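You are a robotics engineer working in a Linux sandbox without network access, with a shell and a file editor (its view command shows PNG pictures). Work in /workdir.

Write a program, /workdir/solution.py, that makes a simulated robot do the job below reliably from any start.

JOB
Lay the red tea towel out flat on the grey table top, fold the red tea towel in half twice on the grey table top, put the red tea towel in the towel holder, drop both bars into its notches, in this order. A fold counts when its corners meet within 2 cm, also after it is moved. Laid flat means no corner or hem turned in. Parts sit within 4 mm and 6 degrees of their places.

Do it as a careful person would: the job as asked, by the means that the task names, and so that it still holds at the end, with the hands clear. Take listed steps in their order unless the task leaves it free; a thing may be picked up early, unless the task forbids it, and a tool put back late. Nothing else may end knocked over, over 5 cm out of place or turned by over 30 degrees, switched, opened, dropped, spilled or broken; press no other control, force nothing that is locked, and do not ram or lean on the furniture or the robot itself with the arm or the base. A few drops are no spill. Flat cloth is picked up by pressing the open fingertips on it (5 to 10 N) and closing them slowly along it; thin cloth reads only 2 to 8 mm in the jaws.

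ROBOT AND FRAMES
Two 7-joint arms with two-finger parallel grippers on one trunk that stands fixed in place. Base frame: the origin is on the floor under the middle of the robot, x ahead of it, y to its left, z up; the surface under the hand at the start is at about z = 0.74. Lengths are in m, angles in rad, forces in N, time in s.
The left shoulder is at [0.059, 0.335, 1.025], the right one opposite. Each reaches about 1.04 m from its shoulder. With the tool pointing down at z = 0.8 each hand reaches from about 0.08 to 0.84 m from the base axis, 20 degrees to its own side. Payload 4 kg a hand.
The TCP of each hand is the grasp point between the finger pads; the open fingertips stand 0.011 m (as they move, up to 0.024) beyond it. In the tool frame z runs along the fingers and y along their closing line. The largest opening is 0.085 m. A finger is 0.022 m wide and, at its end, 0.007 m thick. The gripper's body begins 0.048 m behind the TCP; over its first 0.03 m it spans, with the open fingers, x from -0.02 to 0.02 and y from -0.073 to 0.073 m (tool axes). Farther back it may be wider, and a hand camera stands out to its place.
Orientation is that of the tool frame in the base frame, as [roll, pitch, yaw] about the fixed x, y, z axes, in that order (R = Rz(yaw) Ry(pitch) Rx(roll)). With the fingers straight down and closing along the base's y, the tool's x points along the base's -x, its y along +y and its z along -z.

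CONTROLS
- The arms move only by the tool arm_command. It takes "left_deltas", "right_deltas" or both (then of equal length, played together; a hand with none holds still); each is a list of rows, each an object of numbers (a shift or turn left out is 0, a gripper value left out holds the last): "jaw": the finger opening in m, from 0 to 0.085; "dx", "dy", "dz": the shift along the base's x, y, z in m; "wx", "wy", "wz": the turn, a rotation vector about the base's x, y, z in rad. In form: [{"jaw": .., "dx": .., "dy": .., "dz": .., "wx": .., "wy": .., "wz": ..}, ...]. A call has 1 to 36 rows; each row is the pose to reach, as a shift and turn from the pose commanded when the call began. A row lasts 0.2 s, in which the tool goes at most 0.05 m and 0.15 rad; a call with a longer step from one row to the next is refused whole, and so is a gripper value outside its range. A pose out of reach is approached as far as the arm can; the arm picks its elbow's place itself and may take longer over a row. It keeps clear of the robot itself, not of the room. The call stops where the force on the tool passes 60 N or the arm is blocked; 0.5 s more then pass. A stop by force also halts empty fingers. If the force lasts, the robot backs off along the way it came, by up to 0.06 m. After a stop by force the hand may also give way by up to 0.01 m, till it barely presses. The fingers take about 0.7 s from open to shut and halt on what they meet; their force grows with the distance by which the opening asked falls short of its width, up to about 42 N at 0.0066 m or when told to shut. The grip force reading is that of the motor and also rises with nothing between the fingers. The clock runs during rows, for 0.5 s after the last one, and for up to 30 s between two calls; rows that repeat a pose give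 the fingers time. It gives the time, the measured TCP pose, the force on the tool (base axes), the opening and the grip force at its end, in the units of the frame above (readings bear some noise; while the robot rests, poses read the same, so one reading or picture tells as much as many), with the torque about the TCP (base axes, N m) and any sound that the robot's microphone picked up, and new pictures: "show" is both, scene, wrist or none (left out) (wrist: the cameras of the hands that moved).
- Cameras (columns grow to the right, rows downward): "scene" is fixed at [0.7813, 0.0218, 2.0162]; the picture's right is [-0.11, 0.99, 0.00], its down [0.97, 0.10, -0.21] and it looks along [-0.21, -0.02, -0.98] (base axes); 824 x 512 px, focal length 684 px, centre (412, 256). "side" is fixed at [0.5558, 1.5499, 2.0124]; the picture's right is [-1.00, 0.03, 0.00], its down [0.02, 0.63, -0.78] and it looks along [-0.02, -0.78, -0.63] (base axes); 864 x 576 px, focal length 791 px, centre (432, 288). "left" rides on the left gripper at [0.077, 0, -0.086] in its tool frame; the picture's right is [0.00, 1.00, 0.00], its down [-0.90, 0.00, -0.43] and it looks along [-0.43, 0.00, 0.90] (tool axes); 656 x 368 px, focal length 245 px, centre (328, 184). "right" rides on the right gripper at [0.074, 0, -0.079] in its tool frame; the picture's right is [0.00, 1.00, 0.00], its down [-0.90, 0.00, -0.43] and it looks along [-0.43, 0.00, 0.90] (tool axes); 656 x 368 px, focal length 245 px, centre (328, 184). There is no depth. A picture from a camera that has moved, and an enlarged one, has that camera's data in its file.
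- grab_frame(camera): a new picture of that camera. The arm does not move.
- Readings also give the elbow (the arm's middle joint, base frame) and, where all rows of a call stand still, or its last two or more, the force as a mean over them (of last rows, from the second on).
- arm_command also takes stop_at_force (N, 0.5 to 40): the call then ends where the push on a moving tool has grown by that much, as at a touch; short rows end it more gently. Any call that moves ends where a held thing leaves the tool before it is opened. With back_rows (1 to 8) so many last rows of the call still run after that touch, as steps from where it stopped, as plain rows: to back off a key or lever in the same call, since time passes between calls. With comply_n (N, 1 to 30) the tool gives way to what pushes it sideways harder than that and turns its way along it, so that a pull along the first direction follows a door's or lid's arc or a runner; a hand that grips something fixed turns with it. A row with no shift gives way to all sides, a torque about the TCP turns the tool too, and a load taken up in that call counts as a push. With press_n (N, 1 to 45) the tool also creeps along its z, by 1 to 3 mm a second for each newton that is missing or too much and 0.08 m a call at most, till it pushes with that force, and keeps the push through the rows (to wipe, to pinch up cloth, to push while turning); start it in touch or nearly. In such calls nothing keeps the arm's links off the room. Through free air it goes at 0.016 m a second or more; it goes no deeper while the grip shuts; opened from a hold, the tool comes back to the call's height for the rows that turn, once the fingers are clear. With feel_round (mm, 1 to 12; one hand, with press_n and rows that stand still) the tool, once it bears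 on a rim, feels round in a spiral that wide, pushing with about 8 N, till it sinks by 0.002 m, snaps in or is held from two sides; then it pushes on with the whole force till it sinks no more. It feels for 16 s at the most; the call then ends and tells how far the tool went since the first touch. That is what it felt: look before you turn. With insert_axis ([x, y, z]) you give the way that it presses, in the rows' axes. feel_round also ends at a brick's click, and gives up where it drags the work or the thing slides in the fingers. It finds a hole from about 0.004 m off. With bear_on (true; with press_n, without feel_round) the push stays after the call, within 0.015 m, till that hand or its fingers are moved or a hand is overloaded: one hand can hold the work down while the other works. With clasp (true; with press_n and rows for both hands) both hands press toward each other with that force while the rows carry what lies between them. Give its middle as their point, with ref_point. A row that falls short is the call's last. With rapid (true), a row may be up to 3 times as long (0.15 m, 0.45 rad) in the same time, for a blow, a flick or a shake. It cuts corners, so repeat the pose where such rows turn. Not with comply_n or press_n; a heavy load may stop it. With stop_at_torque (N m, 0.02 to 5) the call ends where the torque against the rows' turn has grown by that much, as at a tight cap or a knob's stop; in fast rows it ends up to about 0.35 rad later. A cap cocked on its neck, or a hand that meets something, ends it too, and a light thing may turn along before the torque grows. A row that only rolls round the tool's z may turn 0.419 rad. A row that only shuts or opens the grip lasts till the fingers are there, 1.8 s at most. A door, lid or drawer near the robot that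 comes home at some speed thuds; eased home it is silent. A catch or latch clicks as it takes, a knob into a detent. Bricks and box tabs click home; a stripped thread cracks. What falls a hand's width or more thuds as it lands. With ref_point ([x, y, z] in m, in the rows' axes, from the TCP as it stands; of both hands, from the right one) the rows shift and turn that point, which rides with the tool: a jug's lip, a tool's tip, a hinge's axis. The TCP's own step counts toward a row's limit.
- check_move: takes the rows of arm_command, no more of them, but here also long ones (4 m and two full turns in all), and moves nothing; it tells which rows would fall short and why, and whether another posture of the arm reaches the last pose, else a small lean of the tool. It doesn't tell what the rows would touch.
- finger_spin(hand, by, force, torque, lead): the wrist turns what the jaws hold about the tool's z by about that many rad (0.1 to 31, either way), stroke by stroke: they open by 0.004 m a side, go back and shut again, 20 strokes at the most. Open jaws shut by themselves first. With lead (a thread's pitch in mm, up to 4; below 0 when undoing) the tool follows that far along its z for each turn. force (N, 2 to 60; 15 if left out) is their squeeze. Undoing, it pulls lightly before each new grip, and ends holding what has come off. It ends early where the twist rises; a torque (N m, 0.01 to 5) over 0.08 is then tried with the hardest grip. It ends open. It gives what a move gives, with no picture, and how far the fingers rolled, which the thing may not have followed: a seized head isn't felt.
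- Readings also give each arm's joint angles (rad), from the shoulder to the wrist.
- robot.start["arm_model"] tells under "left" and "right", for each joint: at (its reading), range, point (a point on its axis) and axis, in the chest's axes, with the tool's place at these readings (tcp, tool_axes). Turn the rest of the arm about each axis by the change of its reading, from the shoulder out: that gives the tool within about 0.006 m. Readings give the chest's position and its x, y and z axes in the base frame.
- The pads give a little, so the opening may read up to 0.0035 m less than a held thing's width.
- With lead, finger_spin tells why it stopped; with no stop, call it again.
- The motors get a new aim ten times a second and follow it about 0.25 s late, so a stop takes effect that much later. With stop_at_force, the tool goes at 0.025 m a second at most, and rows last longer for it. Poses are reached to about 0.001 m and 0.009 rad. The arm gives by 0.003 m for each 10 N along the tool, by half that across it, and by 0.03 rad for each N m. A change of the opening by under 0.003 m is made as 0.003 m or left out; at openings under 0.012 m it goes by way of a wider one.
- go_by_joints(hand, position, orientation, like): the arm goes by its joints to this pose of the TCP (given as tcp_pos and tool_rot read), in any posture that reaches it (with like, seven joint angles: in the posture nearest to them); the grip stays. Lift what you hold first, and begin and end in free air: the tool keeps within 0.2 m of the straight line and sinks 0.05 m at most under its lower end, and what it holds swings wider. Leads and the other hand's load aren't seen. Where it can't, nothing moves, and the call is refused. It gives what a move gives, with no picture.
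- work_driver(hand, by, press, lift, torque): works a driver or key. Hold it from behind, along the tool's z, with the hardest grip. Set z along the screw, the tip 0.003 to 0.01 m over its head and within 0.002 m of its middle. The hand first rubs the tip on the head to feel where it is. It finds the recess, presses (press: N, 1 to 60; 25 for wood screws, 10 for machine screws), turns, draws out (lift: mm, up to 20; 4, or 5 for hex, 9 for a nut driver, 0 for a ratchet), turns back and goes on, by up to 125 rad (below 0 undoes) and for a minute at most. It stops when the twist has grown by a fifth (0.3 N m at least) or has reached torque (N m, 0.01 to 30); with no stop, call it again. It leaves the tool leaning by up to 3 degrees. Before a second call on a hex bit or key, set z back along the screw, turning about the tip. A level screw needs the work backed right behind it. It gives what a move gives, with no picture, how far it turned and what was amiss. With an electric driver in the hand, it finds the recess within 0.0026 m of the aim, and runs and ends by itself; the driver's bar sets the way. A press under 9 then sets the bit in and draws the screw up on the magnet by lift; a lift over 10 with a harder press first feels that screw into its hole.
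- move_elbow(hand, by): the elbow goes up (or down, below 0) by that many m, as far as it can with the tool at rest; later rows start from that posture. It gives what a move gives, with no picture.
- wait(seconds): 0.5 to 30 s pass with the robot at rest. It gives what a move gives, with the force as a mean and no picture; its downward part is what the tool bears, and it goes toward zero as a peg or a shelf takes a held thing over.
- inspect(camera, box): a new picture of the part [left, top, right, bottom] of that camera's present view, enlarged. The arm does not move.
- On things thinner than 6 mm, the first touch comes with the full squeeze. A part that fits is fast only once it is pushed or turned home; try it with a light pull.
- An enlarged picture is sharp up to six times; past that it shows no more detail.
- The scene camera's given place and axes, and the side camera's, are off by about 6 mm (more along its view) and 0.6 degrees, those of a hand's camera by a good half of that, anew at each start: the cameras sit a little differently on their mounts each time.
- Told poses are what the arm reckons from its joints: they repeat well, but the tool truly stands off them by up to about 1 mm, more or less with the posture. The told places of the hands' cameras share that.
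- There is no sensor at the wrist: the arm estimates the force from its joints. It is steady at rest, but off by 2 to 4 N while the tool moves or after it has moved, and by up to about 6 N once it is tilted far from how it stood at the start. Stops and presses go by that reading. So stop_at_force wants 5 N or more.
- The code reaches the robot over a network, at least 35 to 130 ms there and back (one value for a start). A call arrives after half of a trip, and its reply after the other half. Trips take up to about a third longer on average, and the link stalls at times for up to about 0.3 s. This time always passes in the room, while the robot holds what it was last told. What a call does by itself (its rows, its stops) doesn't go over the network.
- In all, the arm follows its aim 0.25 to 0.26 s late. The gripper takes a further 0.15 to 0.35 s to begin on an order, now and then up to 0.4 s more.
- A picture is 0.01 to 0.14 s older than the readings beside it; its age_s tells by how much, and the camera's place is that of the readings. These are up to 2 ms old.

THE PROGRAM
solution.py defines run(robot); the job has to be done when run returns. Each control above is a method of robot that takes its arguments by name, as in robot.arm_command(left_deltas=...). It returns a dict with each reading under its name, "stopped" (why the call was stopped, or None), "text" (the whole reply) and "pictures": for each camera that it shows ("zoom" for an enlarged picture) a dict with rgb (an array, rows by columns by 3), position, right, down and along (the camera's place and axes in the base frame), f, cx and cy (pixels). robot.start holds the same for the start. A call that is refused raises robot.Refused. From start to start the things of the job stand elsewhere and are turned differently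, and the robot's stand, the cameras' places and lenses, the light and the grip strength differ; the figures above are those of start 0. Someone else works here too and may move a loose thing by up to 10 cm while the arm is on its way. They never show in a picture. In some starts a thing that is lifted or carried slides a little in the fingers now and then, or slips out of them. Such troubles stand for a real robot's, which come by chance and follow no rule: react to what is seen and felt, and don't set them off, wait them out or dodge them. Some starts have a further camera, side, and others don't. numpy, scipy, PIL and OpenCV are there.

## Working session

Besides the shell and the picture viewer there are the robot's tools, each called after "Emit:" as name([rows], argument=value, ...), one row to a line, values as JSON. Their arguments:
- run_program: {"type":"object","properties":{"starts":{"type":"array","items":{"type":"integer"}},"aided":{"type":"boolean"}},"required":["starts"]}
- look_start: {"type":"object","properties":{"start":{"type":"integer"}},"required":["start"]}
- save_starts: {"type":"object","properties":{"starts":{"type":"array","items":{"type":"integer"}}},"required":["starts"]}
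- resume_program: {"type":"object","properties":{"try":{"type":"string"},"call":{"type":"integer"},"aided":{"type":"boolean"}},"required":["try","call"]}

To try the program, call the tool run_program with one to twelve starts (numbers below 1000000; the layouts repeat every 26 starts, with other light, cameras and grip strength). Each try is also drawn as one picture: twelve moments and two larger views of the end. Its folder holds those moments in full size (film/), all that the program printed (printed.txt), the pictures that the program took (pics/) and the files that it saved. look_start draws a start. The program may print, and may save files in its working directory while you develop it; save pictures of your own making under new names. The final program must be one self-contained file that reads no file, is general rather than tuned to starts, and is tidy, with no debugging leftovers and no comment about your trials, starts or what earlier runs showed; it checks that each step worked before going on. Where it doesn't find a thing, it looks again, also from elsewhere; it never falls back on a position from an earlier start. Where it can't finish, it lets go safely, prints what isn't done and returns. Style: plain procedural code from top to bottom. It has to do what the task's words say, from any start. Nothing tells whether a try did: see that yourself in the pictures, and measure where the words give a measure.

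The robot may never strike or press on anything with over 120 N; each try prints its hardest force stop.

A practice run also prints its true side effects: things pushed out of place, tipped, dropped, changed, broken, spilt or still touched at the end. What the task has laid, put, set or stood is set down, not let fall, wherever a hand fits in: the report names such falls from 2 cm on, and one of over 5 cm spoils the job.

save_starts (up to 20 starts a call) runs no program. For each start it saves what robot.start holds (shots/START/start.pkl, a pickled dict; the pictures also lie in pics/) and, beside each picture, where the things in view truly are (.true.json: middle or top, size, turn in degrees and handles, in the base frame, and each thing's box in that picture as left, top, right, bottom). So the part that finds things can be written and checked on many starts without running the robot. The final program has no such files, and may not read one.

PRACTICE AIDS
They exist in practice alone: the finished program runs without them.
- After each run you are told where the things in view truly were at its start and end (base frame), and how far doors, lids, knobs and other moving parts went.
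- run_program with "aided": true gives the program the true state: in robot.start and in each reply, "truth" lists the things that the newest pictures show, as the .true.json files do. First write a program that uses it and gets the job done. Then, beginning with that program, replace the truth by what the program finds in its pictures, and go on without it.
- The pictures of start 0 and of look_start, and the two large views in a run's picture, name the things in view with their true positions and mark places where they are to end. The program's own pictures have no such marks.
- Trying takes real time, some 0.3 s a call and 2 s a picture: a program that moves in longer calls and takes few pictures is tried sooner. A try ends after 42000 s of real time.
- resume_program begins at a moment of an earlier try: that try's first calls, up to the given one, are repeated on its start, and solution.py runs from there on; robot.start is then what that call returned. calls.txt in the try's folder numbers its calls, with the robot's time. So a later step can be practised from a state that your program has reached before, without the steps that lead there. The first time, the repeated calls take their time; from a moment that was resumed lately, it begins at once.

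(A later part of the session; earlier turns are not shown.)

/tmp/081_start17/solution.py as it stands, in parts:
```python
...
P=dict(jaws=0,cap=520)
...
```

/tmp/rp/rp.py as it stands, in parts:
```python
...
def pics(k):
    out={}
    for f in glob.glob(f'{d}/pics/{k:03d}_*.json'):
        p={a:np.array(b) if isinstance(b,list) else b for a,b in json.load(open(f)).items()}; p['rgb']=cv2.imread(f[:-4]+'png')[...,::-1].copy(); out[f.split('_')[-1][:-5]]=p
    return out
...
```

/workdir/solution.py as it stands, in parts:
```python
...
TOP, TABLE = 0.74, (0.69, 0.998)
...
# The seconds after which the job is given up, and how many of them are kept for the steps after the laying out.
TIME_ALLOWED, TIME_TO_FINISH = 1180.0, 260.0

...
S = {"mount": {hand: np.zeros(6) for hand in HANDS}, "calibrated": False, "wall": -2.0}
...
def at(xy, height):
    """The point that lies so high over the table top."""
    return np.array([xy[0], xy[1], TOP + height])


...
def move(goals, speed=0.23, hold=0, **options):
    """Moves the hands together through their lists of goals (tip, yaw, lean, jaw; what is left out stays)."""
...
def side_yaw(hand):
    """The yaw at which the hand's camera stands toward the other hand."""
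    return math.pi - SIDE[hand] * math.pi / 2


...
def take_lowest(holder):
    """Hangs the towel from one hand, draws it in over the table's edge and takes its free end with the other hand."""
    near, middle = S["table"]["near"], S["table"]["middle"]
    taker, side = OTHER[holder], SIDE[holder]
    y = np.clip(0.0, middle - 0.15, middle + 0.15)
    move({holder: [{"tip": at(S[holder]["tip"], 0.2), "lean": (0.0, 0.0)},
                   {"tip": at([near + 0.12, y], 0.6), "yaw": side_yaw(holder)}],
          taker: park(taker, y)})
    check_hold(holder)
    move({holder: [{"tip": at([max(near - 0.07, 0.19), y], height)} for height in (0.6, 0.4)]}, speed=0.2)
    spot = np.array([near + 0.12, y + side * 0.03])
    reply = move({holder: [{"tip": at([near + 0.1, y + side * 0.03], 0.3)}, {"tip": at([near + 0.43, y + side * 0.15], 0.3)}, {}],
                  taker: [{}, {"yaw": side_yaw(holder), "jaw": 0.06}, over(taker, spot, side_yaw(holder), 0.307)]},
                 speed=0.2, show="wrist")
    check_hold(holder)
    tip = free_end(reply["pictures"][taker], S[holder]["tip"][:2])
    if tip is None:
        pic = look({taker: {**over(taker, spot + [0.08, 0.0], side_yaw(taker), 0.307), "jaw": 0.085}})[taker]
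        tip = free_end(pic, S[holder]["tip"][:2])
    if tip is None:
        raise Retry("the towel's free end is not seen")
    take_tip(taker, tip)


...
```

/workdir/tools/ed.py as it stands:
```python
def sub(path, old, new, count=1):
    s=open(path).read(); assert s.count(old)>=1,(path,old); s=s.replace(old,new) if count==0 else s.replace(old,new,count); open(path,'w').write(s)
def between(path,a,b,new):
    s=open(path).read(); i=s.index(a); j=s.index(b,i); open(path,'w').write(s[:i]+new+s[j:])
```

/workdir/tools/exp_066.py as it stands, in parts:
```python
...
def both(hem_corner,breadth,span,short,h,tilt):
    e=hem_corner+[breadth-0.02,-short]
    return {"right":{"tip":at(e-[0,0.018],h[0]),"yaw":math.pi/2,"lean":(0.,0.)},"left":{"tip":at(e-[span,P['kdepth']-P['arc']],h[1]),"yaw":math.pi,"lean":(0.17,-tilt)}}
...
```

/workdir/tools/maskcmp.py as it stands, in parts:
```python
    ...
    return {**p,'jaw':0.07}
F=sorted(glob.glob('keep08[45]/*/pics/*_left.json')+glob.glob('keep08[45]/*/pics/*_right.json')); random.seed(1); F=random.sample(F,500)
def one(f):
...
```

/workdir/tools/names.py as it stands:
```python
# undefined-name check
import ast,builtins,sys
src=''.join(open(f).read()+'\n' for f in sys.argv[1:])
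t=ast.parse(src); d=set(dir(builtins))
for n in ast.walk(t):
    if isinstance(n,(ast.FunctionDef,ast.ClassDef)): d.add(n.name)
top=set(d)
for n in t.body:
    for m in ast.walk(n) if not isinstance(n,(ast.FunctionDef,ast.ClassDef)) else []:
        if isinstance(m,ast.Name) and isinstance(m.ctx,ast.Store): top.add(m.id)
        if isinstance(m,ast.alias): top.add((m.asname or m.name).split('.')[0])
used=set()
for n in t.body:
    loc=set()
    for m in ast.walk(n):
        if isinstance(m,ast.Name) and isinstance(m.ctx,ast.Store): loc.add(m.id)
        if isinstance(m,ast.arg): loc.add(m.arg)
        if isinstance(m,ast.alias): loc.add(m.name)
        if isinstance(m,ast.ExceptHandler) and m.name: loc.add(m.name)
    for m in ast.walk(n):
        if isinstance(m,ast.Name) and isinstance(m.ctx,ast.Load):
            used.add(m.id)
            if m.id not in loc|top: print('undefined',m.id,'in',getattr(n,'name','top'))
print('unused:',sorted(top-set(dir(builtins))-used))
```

```bash
cd /workdir; cat > tools/stackcmp.py <<'E'
import glob,json,pickle,sys
import numpy as np, cv2
O,N={}, {}
exec(open('/workdir/tools/solution_085.py').read(),O); exec(open('/workdir/solution.py').read(),N)
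HANDS=('left','right'); TOP=.74
f3=lambda v:np.round(np.array(v)*1000).astype(int)
def load(f,fix):
    p={a:np.array(b) if isinstance(b,list) else b for a,b in json.load(open(f)).items()}; p['rgb']=cv2.imread(f[:-4]+'png')[...,::-1].copy()
    return {**O['remounted'](p,fix),'jaw':0.085}
def one(d):
    J={}; out=[]; tiles=[]
    for f in sorted(glob.glob(d+'/pics/*.json')):
        n,c=f.split('/')[-1][:-5].split('_'); J.setdefault(int(n),{})[c]=f
    mount=pickle.load(open(d+'/mount.pkl','rb')); z=lambda n,h:json.load(open(J[n][h]))['position'][2]-TOP
    K=sorted(J); both=[n for n in K if n and 'left' in J[n] and 'right' in J[n]]; 
    meas=[(a,b) for a,b in zip(both,both[1:]) if all(abs(z(a,h)-.47)<.006 and abs(z(b,h)-.27)<.006 for h in HANDS)]
    for n in K:
        if list(J[n])==['right'] and abs(z(n,'right')-.32)<.006:
            ms=[m for m in meas if m[1]<n]
            if not ms: continue
            pic=load(J[n]['right'],mount['right']); pics=[load(J[k][h],mount[h]) for k in ms[-1] for h in HANDS]
            c=np.mean([p['position'][:2] for p in pics[:2]],0)
            tz=0.9*pic['along']-0.43*pic['down']; tx=-0.43*pic['along']-0.9*pic['down']; ray=-.2*tx+tz; p=pic['position']; xy=(p-ray*(p[2]-TOP)/ray[2])[:2]
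            row='%s %d'%(d[8:],n); res=[]
            for M in (O,N):
                flat=M['outline_box'](M['cloth_view'](pics,c-[.3,.42],c+[.45,.36]),[0.,1.])
                inh=xy[1]<flat['middle'][1]-.2
                v=M['cloth_view']([pic],xy-.3,xy+.3,.016 if inh else .008)
                if v is None or v['area']>.06 or v['area']<.035: break
                b=M['outline_box'](v,[0.,1.])
                try: M['check_stack'](b,flat,.008 if inh else .02); r='ok'
                except Exception as e: r='NO '+str(e)[4:11]
                res.append((b,v)); row+=' | %s %s %s'%('H' if inh else 't',f3([b['length']-flat['length']/2,b['breadth']-flat['breadth']/2,b['short'],b['spill']]),r)
            if len(res)==2:
                out.append(row)
                if inh:
                    rgb,_=O['from_above'](pic,xy-.3,xy+.3,.016,.001); im=np.ascontiguousarray(np.clip(rgb,0,255).astype(np.uint8)[...,::-1])
                    for (b,v),col in zip(res,((255,0,0),(0,255,0))):
                        for q in v['outline']: im[tuple(((q-v['low'])*1000).astype(int))]=col
                    tiles.append(im[160:440,125:475])
    return out,tiles
if __name__=='__main__':
    import multiprocessing as mp
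    T=[]
    with mp.Pool(2) as P:
        for o,t in P.imap(one,sorted(glob.glob('keep08[45]/*'))): print('\n'.join(o)) if o else 0; T+=t
    T=T[:16]; T+= [np.zeros_like(T[0])]*(-len(T)%4)
    cv2.imwrite('/tmp/d.png',np.vstack([np.hstack(T[i:i+4]) for i in range(0,len(T),4)]))
E
time python3 tools/stackcmp.py; for s in runs/084_*; do stat -c '%y' $s/printed.txt | cut -c12-19; done | sort | xargs
```

```text
084_start20 159 | t [-10  87  16  11] NO layers  | t [-10  87  16  11] NO layers 
084_start20 304 | t [-4 91 10 14] NO layers  | t [-4 91 10 14] NO layers 
084_start20 398 | t [-5 81 12 10] NO layers  | t [-5 81 12 10] NO layers 
084_start20 405 | H [-4 82  8  6] NO layers  | H [-5 81  8  7] NO layers 
084_start21 158 | t [-2 89  4  5] NO layers  | t [-2 89  4  5] NO layers 
084_start21 262 | t [-6 94  9  7] NO layers  | t [-6 94  9  7] NO layers 
084_start21 270 | H [-1 90  7  3] NO layers  | H [-2 88  6  3] NO layers 
084_start22 140 | t [-8 94  5  5] NO layers  | t [-8 94  5  5] NO layers 
084_start22 148 | H [-2 90  3  3] NO layers  | H [-4 89  4  4] NO layers 
084_start23 126 | t [-1 96  8  4] NO layers  | t [-1 96  8  4] NO layers 
084_start23 135 | H [ 1 92  6  4] NO layers  | H [ 0 90  5  4] NO layers 
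084_start24 133 | t [-2 94 10  6] NO layers  | t [-2 94 10  6] NO layers 
084_start24 141 | H [-1 93  7  5] NO layers  | H [-2 90  6  5] NO layers 
084_start25 141 | t [ 2 92  7  4] NO layers  | t [ 2 92  7  4] NO layers 
084_start25 149 | H [ 3 89  6  5] NO layers  | H [ 1 87  6  6] NO layers 
084_start25 280 | t [-11  95  13  10] NO layers  | t [-11  95  13  10] NO layers 
084_start25 378 | t [ 1 91  8  6] NO layers  | t [ 1 91  8  6] NO layers 
084_start25 386 | H [ 5 87  8  4] NO layers  | H [ 4 84  8  5] NO layers 
084_start53 117 | t [-9 96  5  7] NO layers  | t [-9 96  5  7] NO layers 
084_start53 125 | H [-4 90 11  5] NO layers  | H [-6 87 11  6] NO layers 
084_start57 182 | t [-13  91   8   8] NO layers  | t [-14  91   7   8] NO layers 
084_start57 190 | H [-8 89  7  6] NO layers  | H [-9 89  6  7] NO layers 
084_start60 122 | t [-3 95  9  4] NO layers  | t [-3 95  9  4] NO layers 
084_start60 130 | H [-3 92  7  5] NO layers  | H [-4 90  6  5] NO layers 
084_start67 126 | t [-7 95 12  7] NO layers  | t [-7 95 12  7] NO layers 
084_start67 481 | t [-9 90  7 10] NO layers  | t [-9 90  7 10] NO layers 
084_start84 115 | t [ 0 86  4  5] NO layers  | t [-1 86  4  5] NO layers 
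084_start84 123 | H [-2 86  2  3] NO layers  | H [-5 85  2  4] NO layers 
085_start122 141 | t [-11   4   5   9] ok | t [-11   4   5   9] ok
085_start122 149 | H [-4  3  7  4] ok | H [-4  1  6  4] ok
085_start123 135 | t [-10   6   6   7] ok | t [-11   6   5   8] ok
085_start123 143 | H [-5  2 12  5] NO layers  | H [-5 -1 13  5] NO layers 
085_start123 257 | t [14 -1 11  6] NO corners | t [14 -1 11  6] NO corners
085_start123 366 | t [-3  1 11 10] NO corners | t [-3  1 11 10] NO corners
085_start124 134 | t [-5  2  8  8] NO corners | t [-5  2  8  8] NO corners
085_start124 251 | t [ 4  1  9 11] NO corners | t [ 4  1  9 11] NO corners
085_start124 333 | t [-3  3  9  9] ok | t [-3  3  9  9] ok
085_start124 340 | H [-1  3  8  3] ok | H [-3 -1  8  4] ok
085_start125 117 | t [ 1 -1  3  5] ok | t [ 1 -1  3  5] ok
085_start125 125 | H [1 0 3 2] ok | H [ 0 -1  3  3] ok
085_start126 134 | t [4 1 9 8] NO corners | t [4 1 9 8] NO corners
085_start126 236 | t [-1  5 10  7] ok | t [-1  5 10  7] ok
085_start126 243 | H [ 9 -1 10  5] NO layers  | H [ 7 -3  9  5] NO corners
085_start127 114 | t [3 5 8 2] ok | t [3 5 8 2] ok
085_start127 123 | H [1 2 6 3] ok | H [0 0 4 3] ok
085_start129 156 | t [-15   8  15  13] NO corners | t [-15   8  15  13] NO corners
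085_start129 411 | t [ 2 -7 19 11] NO corners | t [ 2 -7 19 11] NO corners
085_start130 131 | t [-2  1  6  8] ok | t [-2  1  6  8] ok
085_start130 139 | H [ 1 -2  5  3] ok | H [ 0 -3  5  3] ok
085_start131 145 | t [-12   0  12  13] NO corners | t [-12  -1  12  13] NO corners
085_start132 126 | t [2 2 6 4] ok | t [2 2 6 4] ok
085_start132 134 | H [1 0 5 2] ok | H [-2 -2  4  3] ok
085_start133 180 | t [2 2 5 5] ok | t [2 2 5 5] ok
085_start133 188 | H [1 0 3 3] ok | H [-1 -1  3  3] ok
13:36:14 13:38:00 13:39:19 13:40:34 13:43:21 13:44:15 13:57:34 14:29:45 15:04:43 15:39:53 15:42:37 15:46:26
real	0m16.924s
user	0m29.067s
sys	0m1.201s
```

View /tmp/d.png

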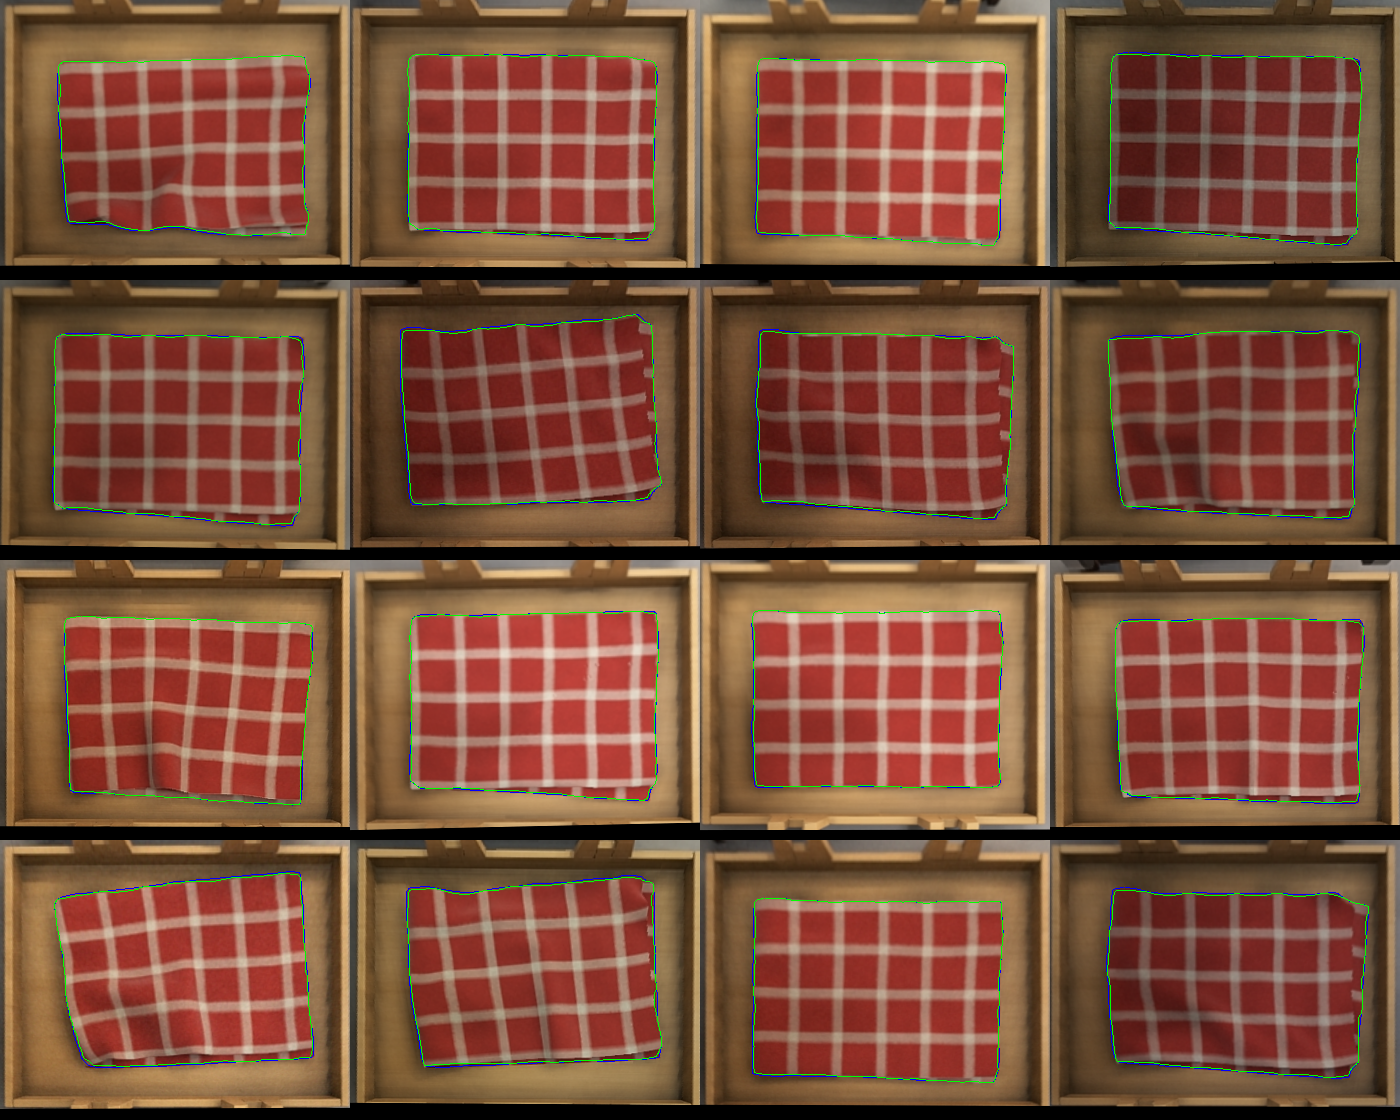

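```bash
cd /workdir; sed -n 296,384p solution.py; awk '$2>585 && $2<812' keep085/085_start126/calls.txt | awk '{printf "%s:%s:%s ", $1,$2,substr($4,1,3)} END{print ""}'; python3 - <<'E'
import glob,json,numpy as np
for f in sorted(glob.glob('/workdir/keep085/085_start126/pics/*.json')):
    n=int(f.split('/')[-1][:3])
    if n>=250:
        p=json.load(open(f)); print(f.split('/')[-1][:-5],np.round(p['position'],2),np.round(p['along'],2),[k for k in p if 'time' in k or 'age' in k and 0], end=' ; ')
E
```

```text
    S[hand] = {"tip": tip_of(hand), **yaw_and_lean(tool_pose(hand)[1], about), "jaw": S.get(hand, {}).get("jaw")}


def play(paths, **options):
    """Plays lists of hand states, one for each row, in as many calls as it takes."""
    count = len(next(iter(paths.values())))
    prepare(paths)
    size = math.ceil(count / math.ceil(count / 36))
    for first in range(0, count, size):
        rows = {}
        for hand, path in paths.items():
            tcp, axes = tool_pose(hand)
            rows[hand + "_deltas"] = []
            for state in path[first:first + size]:
                aim = tool_axes(state["yaw"], state["lean"])
                step = np.r_[state["tip"] - TCP_TO_TIP * aim[:, 2] - tcp, turn_vector(aim @ axes.T)]
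                row = dict(zip(("dx", "dy", "dz", "wx", "wy", "wz"), map(float, step)))
                if state["jaw"] is not None:
                    row["jaw"] = float(state["jaw"])
                rows[hand + "_deltas"].append(row)
        last = first + size >= count
        try:
            reply = note(S["robot"].arm_command(**rows, **{k: v for k, v in options.items() if last or k != "show"}))
        except S["robot"].Refused as why:
            raise Retry(str(why)) from why
        missed = 0.0
        for hand, path in paths.items():
            S[hand] = dict(path[min(first + size, count) - 1])
            missed = max(missed, norm(tip_of(hand) - S[hand]["tip"]))
            read_hand(hand)
        if reply["stopped"] and "stop_at_force" in options and "left the tool" not in reply["stopped"]:
            break
        if reply["stopped"] or missed > 0.05:
            raise Retry(reply["stopped"] or "a hand fell short of its goal")
    return reply


def go_home():
    """Takes each arm, by its joints, to the posture in which it began."""
    start, done = S["robot"].start, []
    for hand in HANDS * 2:
        try:
            if hand not in done:
                note(S["robot"].go_by_joints(hand=hand, position=start[hand + "_tcp_pos"], orientation=start[hand + "_tool_rot"],
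                                             like=start[hand + "_joint angles"]))
                done.append(hand)
        except S["robot"].Refused:
            continue
        read_hand(hand)


def between(hand, a, b, part):
    state = {k: a[k] + (b[k] - a[k]) * part for k in ("tip", "yaw", "lean")}
    lean = reach_lean(hand, state["tip"], state["lean"])
    state["lean"] = state["lean"] if lean is None else lean
    state["jaw"] = b["jaw"]
    return state


def row_load(a, b, speed):
    """The step from one hand state to the next, as a part of what one row may hold."""
    ra, rb = tool_axes(a["yaw"], a["lean"]), tool_axes(b["yaw"], b["lean"])
    shift = norm(b["tip"] - a["tip"] - TCP_TO_TIP * (rb[:, 2] - ra[:, 2]))
    return max(shift / (0.2 * speed), norm(turn_vector(rb @ ra.T)) / 0.14)


def move(goals, speed=0.23, hold=0, **options):
    """Moves the hands together through their lists of goals (tip, yaw, lean, jaw; what is left out stays)."""
    goals = {h: g if isinstance(g, list) else [g] for h, g in goals.items()}
    ends = {h: dict(S[h]) for h in goals}
    paths = {h: [dict(S[h])] for h in goals}
    for leg in range(max(len(g) for g in goals.values())):
        starts = ends
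        ends = {h: {**starts[h], **(g[leg] if leg < len(g) else {})} for h, g in goals.items()}
        for end in ends.values():
            end["tip"], end["lean"] = np.asarray(end["tip"], float), np.asarray(end["lean"], float)
        parts = np.linspace(0.0, 1.0, 13)
        fine = {h: [paths[h][-1]] + [between(h, starts[h], ends[h], p) for p in parts[1:]] for h in goals}
        loads = np.max([[row_load(a, b, speed) for a, b in zip(f, f[1:])] for f in fine.values()], axis=0)
        total = np.r_[0.0, np.cumsum(loads + 1e-6)]
        for place in np.interp(np.linspace(0.0, total[-1], math.ceil(total[-1]) + 1)[1:], total, range(13)):
            i = min(int(place), 11)
            for h, f in fine.items():
                state = {k: f[i][k] + (f[i + 1][k] - f[i][k]) * (place - i) for k in ("tip", "yaw", "lean")}
                paths[h].append({**state, "jaw": ends[h]["jaw"]})
    return play({h: p[1:] + [p[-1]] * hold for h, p in paths.items()}, **options)


# ---------------------------------------------------------------- seeing
216:586.4:go_ 217:589.6:arm 218:592.8:arm 219:596.0:arm 220:601.1:arm 221:602.5:arm 222:605.1:go_ 223:608.5:arm 224:611.4:arm 225:618.2:arm 226:622.7:arm 227:625.3:arm 228:628.4:arm 229:629.8:arm 230:632.8:arm 231:634.0:arm 232:636.2:arm 233:640.0:arm 234:640.0:gra 235:640.1:gra 236:641.4:arm 237:643.7:arm 238:645.7:go_ 239:650.1:arm 240:652.0:arm 241:654.0:arm 242:658.8:arm 243:660.6:arm 244:663.9:arm 245:667.1:arm 246:669.6:arm 247:671.2:arm 248:674.4:arm 249:675.7:arm 250:679.3:arm 251:682.0:arm 252:688.8:arm 253:690.6:arm 254:693.1:arm 255:696.3:arm 256:697.6:arm 257:701.0:arm 258:702.5:arm 259:704.8:arm 260:708.8:arm 261:708.9:gra 262:708.9:gra 263:710.2:arm 264:712.6:arm 265:716.8:arm 266:718.7:arm 267:721.3:go_ 268:723.2:arm 269:728.7:arm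 270:731.2:arm 271:734.8:go_ 272:738.7:arm 273:741.9:arm 274:745.2:arm 275:753.8:arm 276:755.1:arm 277:758.3:arm 278:761.2:arm 279:767.3:arm 280:770.3:arm 281:772.2:arm 282:775.4:arm 283:777.5:arm 284:778.9:arm 285:781.0:arm 286:784.4:arm 287:786.4:arm 288:790.0:arm 289:791.3:arm 290:793.5:arm 291:797.3:arm 292:797.4:gra 293:797.4:gra 294:798.7:arm 295:801.0:arm 296:805.6:arm 297:807.6:arm 298:809.6:arm 
256_right [ 0.59 -0.75  1.18] [-0.38 -0.05 -0.92] [] ; 258_zoom [ 0.59 -0.75  1.18] [-0.38 -0.05 -0.92] [] ; 259_right [ 0.62 -0.67  1.18] [-0.42 -0.01 -0.91] [] ; 262_left [ 0.47 -0.17  1.21] [ 0.05  0.38 -0.92] [] ; 262_right [ 0.5  -0.36  1.21] [ 0.   -0.43 -0.9 ] [] ; 270_left [ 0.36 -0.11  1.05] [-0.   -0.43 -0.9 ] [] ; 270_right [ 0.63 -0.23  1.16] [ 0.29 -0.23 -0.93] [] ; 272_left [ 0.63 -0.29  0.97] [-0.04  0.05 -1.  ] [] ; 280_left [ 0.69 -0.07  0.9 ] [-0.43  0.01 -0.9 ] [] ; 281_right [ 0.7  -0.46  0.89] [-0.43 -0.   -0.9 ] [] ; 291_left [ 0.47 -0.17  1.21] [ 0.05  0.37 -0.93] [] ; 291_right [ 0.5  -0.36  1.21] [ 0.   -0.43 -0.9 ] [] ; 293_right [ 0.64 -0.23  0.97] [ 0.28 -0.33 -0.9 ] [] ; 299_left [ 0.36 -0.1   1.05] [-0.   -0.43 -0.9 ] [] ; 299_right [ 0.63 -0.23  1.16] [ 0.29 -0.23 -0.93] [] ; 301_left [ 0.46 -0.18  0.97] [ 0.23 -0.53 -0.82] [] ; 309_left [ 0.7  -0.06  0.89] [-0.43  0.   -0.9 ] [] ; 310_right [ 0.7  -0.47  0.89] [-0.43  0.   -0.9 ] [] ; 321_left [ 0.47 -0.17  1.21] [ 0.06  0.38 -0.92] [] ; 321_right [ 0.5  -0.36  1.21] [-0.   -0.43 -0.9 ] [] ; 328_left [ 0.36 -0.11  1.05] [-0.   -0.43 -0.9 ] [] ; 328_right [ 0.63 -0.23  1.16] [ 0.29 -0.23 -0.93] [] ; 330_left [ 0.69 -0.13  0.97] [-0.27 -0.23 -0.94] [] ; 334_left [ 0.69 -0.13  0.97] [-0.26 -0.22 -0.94] [] ; 342_left [ 0.7  -0.07  0.9 ] [-0.43  0.01 -0.9 ] [] ; 343_right [ 0.7  -0.46  0.89] [-0.43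 -0.   -0.9 ] [] ; 352_left [ 0.47 -0.17  1.21] [ 0.06  0.37 -0.93] [] ; 352_right [ 0.5  -0.36  1.21] [-0.01 -0.43 -0.9 ] [] ; 354_right [ 0.72 -0.21  0.97] [ 0.01 -0.43 -0.9 ] [] ; 360_left [ 0.36 -0.11  1.05] [-0.   -0.43 -0.9 ] [] ; 360_right [ 0.63 -0.23  1.16] [ 0.29 -0.23 -0.93] [] ; 361_left [ 0.33 -0.16  0.97] [-0.2  -0.38 -0.9 ] [] ; 374_left [0.7  0.03 0.89] [-0.43  0.   -0.9 ] [] ; 375_right [ 0.7  -0.56  0.89] [-0.43  0.   -0.9 ] [] ; 378_right [ 0.36 -0.42  1.1 ] [-0.    0.43 -0.9 ] [] ; 379_right [ 0.44 -0.4   0.97] [-0.12  0.42 -0.9 ] [] ; 389_left [ 0.47 -0.17  1.21] [ 0.05  0.38 -0.93] [] ; 389_right [ 0.5  -0.36  1.21] [ 0.01 -0.43 -0.9 ] [] ; 391_left [ 0.5  -0.09  0.97] [ 0.09  0.42 -0.9 ] [] ; 391_right [ 0.43 -0.44  0.97] [-0.1  -0.42 -0.9 ] [] ; 
```

```bash
cd /workdir; python3 - <<'E'
exec(open('tools/ed.py').read())
P='solution.py'
sub(P,'''    y = np.clip(0.0, middle - 0.15, middle + 0.15)
    move({holder: [{"tip": at(S[holder]["tip"], 0.2), "lean": (0.0, 0.0)},
                   {"tip": at([near + 0.12, y], 0.6), "yaw": side_yaw(holder)}],
''','''    y = np.clip(0.0, middle - 0.15, middle + 0.15)
    hang = side * max(side * y, -0.06)
    move({holder: [{"tip": at(S[holder]["tip"], 0.2), "lean": (0.0, 0.0)},
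                   {"tip": at([near + 0.12, hang], 0.6), "yaw": side_yaw(holder)}],
''')
sub(P,'at([max(near - 0.07, 0.19), y], height)','at([max(near - 0.07, 0.19), hang], height)')
sub(P,'TIME_ALLOWED, TIME_TO_FINISH = 1180.0, 260.0','TIME_ALLOWED, TIME_TO_FINISH = 860.0, 300.0')
import glob,json,numpy as np
for d in sorted(glob.glob('keep08[45]/*')):
    r=[]
    for f in sorted(glob.glob(d+'/pics/*_right.json')):
        p=json.load(open(f))
        if abs(p['position'][2]-1.047)<.012 and p['along'][1]>.3: r.append(np.round(p['position'][:2],2).tolist())
    print(d[8:],r[:3])
E
python3 tools/names.py solution.py; timeout 100 python3 tools/fakesol.py 2>&1 | tail -8; awk 'length>132' solution.py | wc -l; grep -n "time_left" solution.py; diff tools/solution_085.py solution.py; cp solution.py tools/solution_086.py
```

```text
084_start20 [[0.5, -0.01], [0.5, -0.01], [0.5, -0.01]]
084_start21 [[0.45, -0.02], [0.45, -0.02], [0.45, -0.02]]
084_start22 []
084_start23 []
084_start24 []
084_start25 [[0.35, -0.02], [0.35, -0.02]]
084_start53 []
084_start57 [[0.45, 0.04]]
084_start60 []
084_start67 [[0.45, -0.02], [0.45, -0.02], [0.45, -0.02]]
084_start70 [[0.55, 0.03], [0.55, 0.03], [0.55, 0.03]]
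084_start84 [[0.55, 0.04]]
085_start122 [[0.54, 0.03]]
085_start123 [[0.45, 0.04], [0.45, 0.04], [0.45, 0.04]]
085_start124 [[0.5, -0.01], [0.5, -0.01], [0.5, -0.01]]
085_start125 [[0.45, -0.02]]
085_start126 []
085_start127 []
085_start128 [[0.5, -0.02], [0.5, -0.02], [0.5, -0.02]]
085_start129 [[0.35, -0.02], [0.35, -0.02], [0.35, -0.02]]
085_start130 [[0.35, 0.04]]
085_start131 [[0.45, -0.11], [0.45, -0.11], [0.45, -0.11]]
085_start132 []
085_start133 [[0.45, -0.12]]
unused: []
(0.728, -0.324) f1: [cam [-0.    0.22  0.37] hid x>-0.091 y<0.055 shown 1.00] see:e1 f2:g36 t 6.4
(0.728, -0.024) f1: [cam [0.01 0.21 0.37] hid x>-0.095 y<0.059 shown 1.00] see: f2:g33 t 4.4
(0.628, -0.024) f1:e2 [cam [0.01 0.21 0.37] hid x>-0.095 y<0.059 shown 1.00] see: f2:g34 t 4.4
(0.678, -0.074) f1:[r7 0.09]e1d5 [cam [0.01 0.21 0.37] hid x>-0.095 y<0.059 shown 1.00] see: f2:g34 t 4.4
(0.578, -0.274) f1:[l4 0.09] [cam [0.01 0.21 0.37] hid x>-0.095 y<0.059 shown 1.00] see: f2:g36e1 t 4.4
(0.778, -0.224) f1: [cam [-0.01  0.23  0.37] hid x>-0.087 y<0.055 shown 1.00] see:e1 f2:g30 t 6.4
(0.628, -0.224) f1: [cam [0.01 0.21 0.37] hid x>-0.095 y<0.059 shown 1.00] see: f2:g36e1 t 4.4
(0.778, -0.124) f1: [cam [0.01 0.21 0.37] hid x>-0.095 y<0.059 shown 1.00] see: f2:g29 t 4.4
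0
267:def time_left():
1219:    while time_left() > TIME_TO_FINISH:
1751:        if time_left() < 0:
1844:    while time_left() > TIME_TO_FINISH:
26c26
< # The sizes of the table, the towel, the holder and a bar, and the part of the room in which they are sought.
---
> # The sizes of the table, the towel and its checks, the holder and a bar, and the part of the room in which they are sought.
28c28
< LONG, SHORT = 0.50, 0.345
---
> LONG, SHORT, CHECK = 0.50, 0.345, 0.0435
42c42
< TIME_ALLOWED, TIME_TO_FINISH = 1180.0, 260.0
---
> TIME_ALLOWED, TIME_TO_FINISH = 860.0, 300.0
472c472
<         layer = np.dstack([np.where(shown & (dark == 0), 1.0 / range_, 0.0), red, yellow])
---
>         layer = np.dstack([np.where(shown & (dark == 0), 1.0 / range_, 0.0), red, yellow, light])
476c476
<     known, red, yellow = best[..., 0] > 0, best[..., 1], best[..., 2]
---
>     known, red, yellow, light = best[..., 0] > 0, best[..., 1], best[..., 2], best[..., 3]
479c479,480
<     pale = known & (red > 0.085) & (yellow < 0.6 * red + 0.06) & (cv2.dilate(strong, disc(13)) > 0)
---
>     brown = yellow > np.where(light < -0.55, 0.3 * red, 0.6 * red + 0.06)
>     pale = known & (red > 0.085) & ~brown & (cv2.dilate(strong, disc(13)) > 0)
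1027a1029
>     hang = side * max(side * y, -0.06)
1029c1031
<                    {"tip": at([near + 0.12, y], 0.6), "yaw": side_yaw(holder)}],
---
>                    {"tip": at([near + 0.12, hang], 0.6), "yaw": side_yaw(holder)}],
1032c1034
<     move({holder: [{"tip": at([max(near - 0.07, 0.19), y], height)} for height in (0.6, 0.4)]}, speed=0.2)
---
>     move({holder: [{"tip": at([max(near - 0.07, 0.19), hang], height)} for height in (0.6, 0.4)]}, speed=0.2)
1192a1195,1204
> def right_side_up(box):
>     """Whether that face is up with which the layers stay together in the folds. The checks tell it: they lie off the middle."""
>     view, sense = box["view"], 1.0
>     for way, checks in ((box["way"], 5), (across(box["way"]), 3)):
>         middle = box["middle"] + way * (edge_from(view, box["middle"], way) - edge_from(view, box["middle"], -way)) / 2
>         red = stripes(view, middle, way, checks * CHECK)
>         sense *= (red - red.mean()) @ np.sin(2 * math.pi * checks * np.linspace(-1, 1, len(red), endpoint=False))
>     return sense > 0
> 
> 
1198c1210
<     return lays == 7 or spread < 0.8 or outline_box(view, [0.0, 1.0])["length"] < LONG - 0.024
---
>     return lays == 9 or spread < 0.8 or outline_box(view, [0.0, 1.0])["length"] < LONG - 0.024
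1204c1216,1217
<     It is laid from one long hem and then from the other, so that no corner stays curled from the first pinches."""
---
>     It is laid from one long hem and then from the other, so that no corner stays curled from the first pinches.
>     Each such laying turns it over."""
1212c1225
<             elif lays > 1 and spread > 0.97 and is_flat(box := measure(view), lays):
---
>             elif lays > 1 and spread > 0.97 and is_flat(box := measure(view), lays) and right_side_up(box):
1254c1267
< def stripes(view, spot, way):
---
> def stripes(view, spot, way, reach=0.04):
1256c1269
<     return read_off(view, "red", spot + np.arange(-0.04, 0.04, 0.001)[:, None, None] * way
---
>     return read_off(view, "red", spot + np.arange(-reach, reach, 0.001)[:, None, None] * way
```

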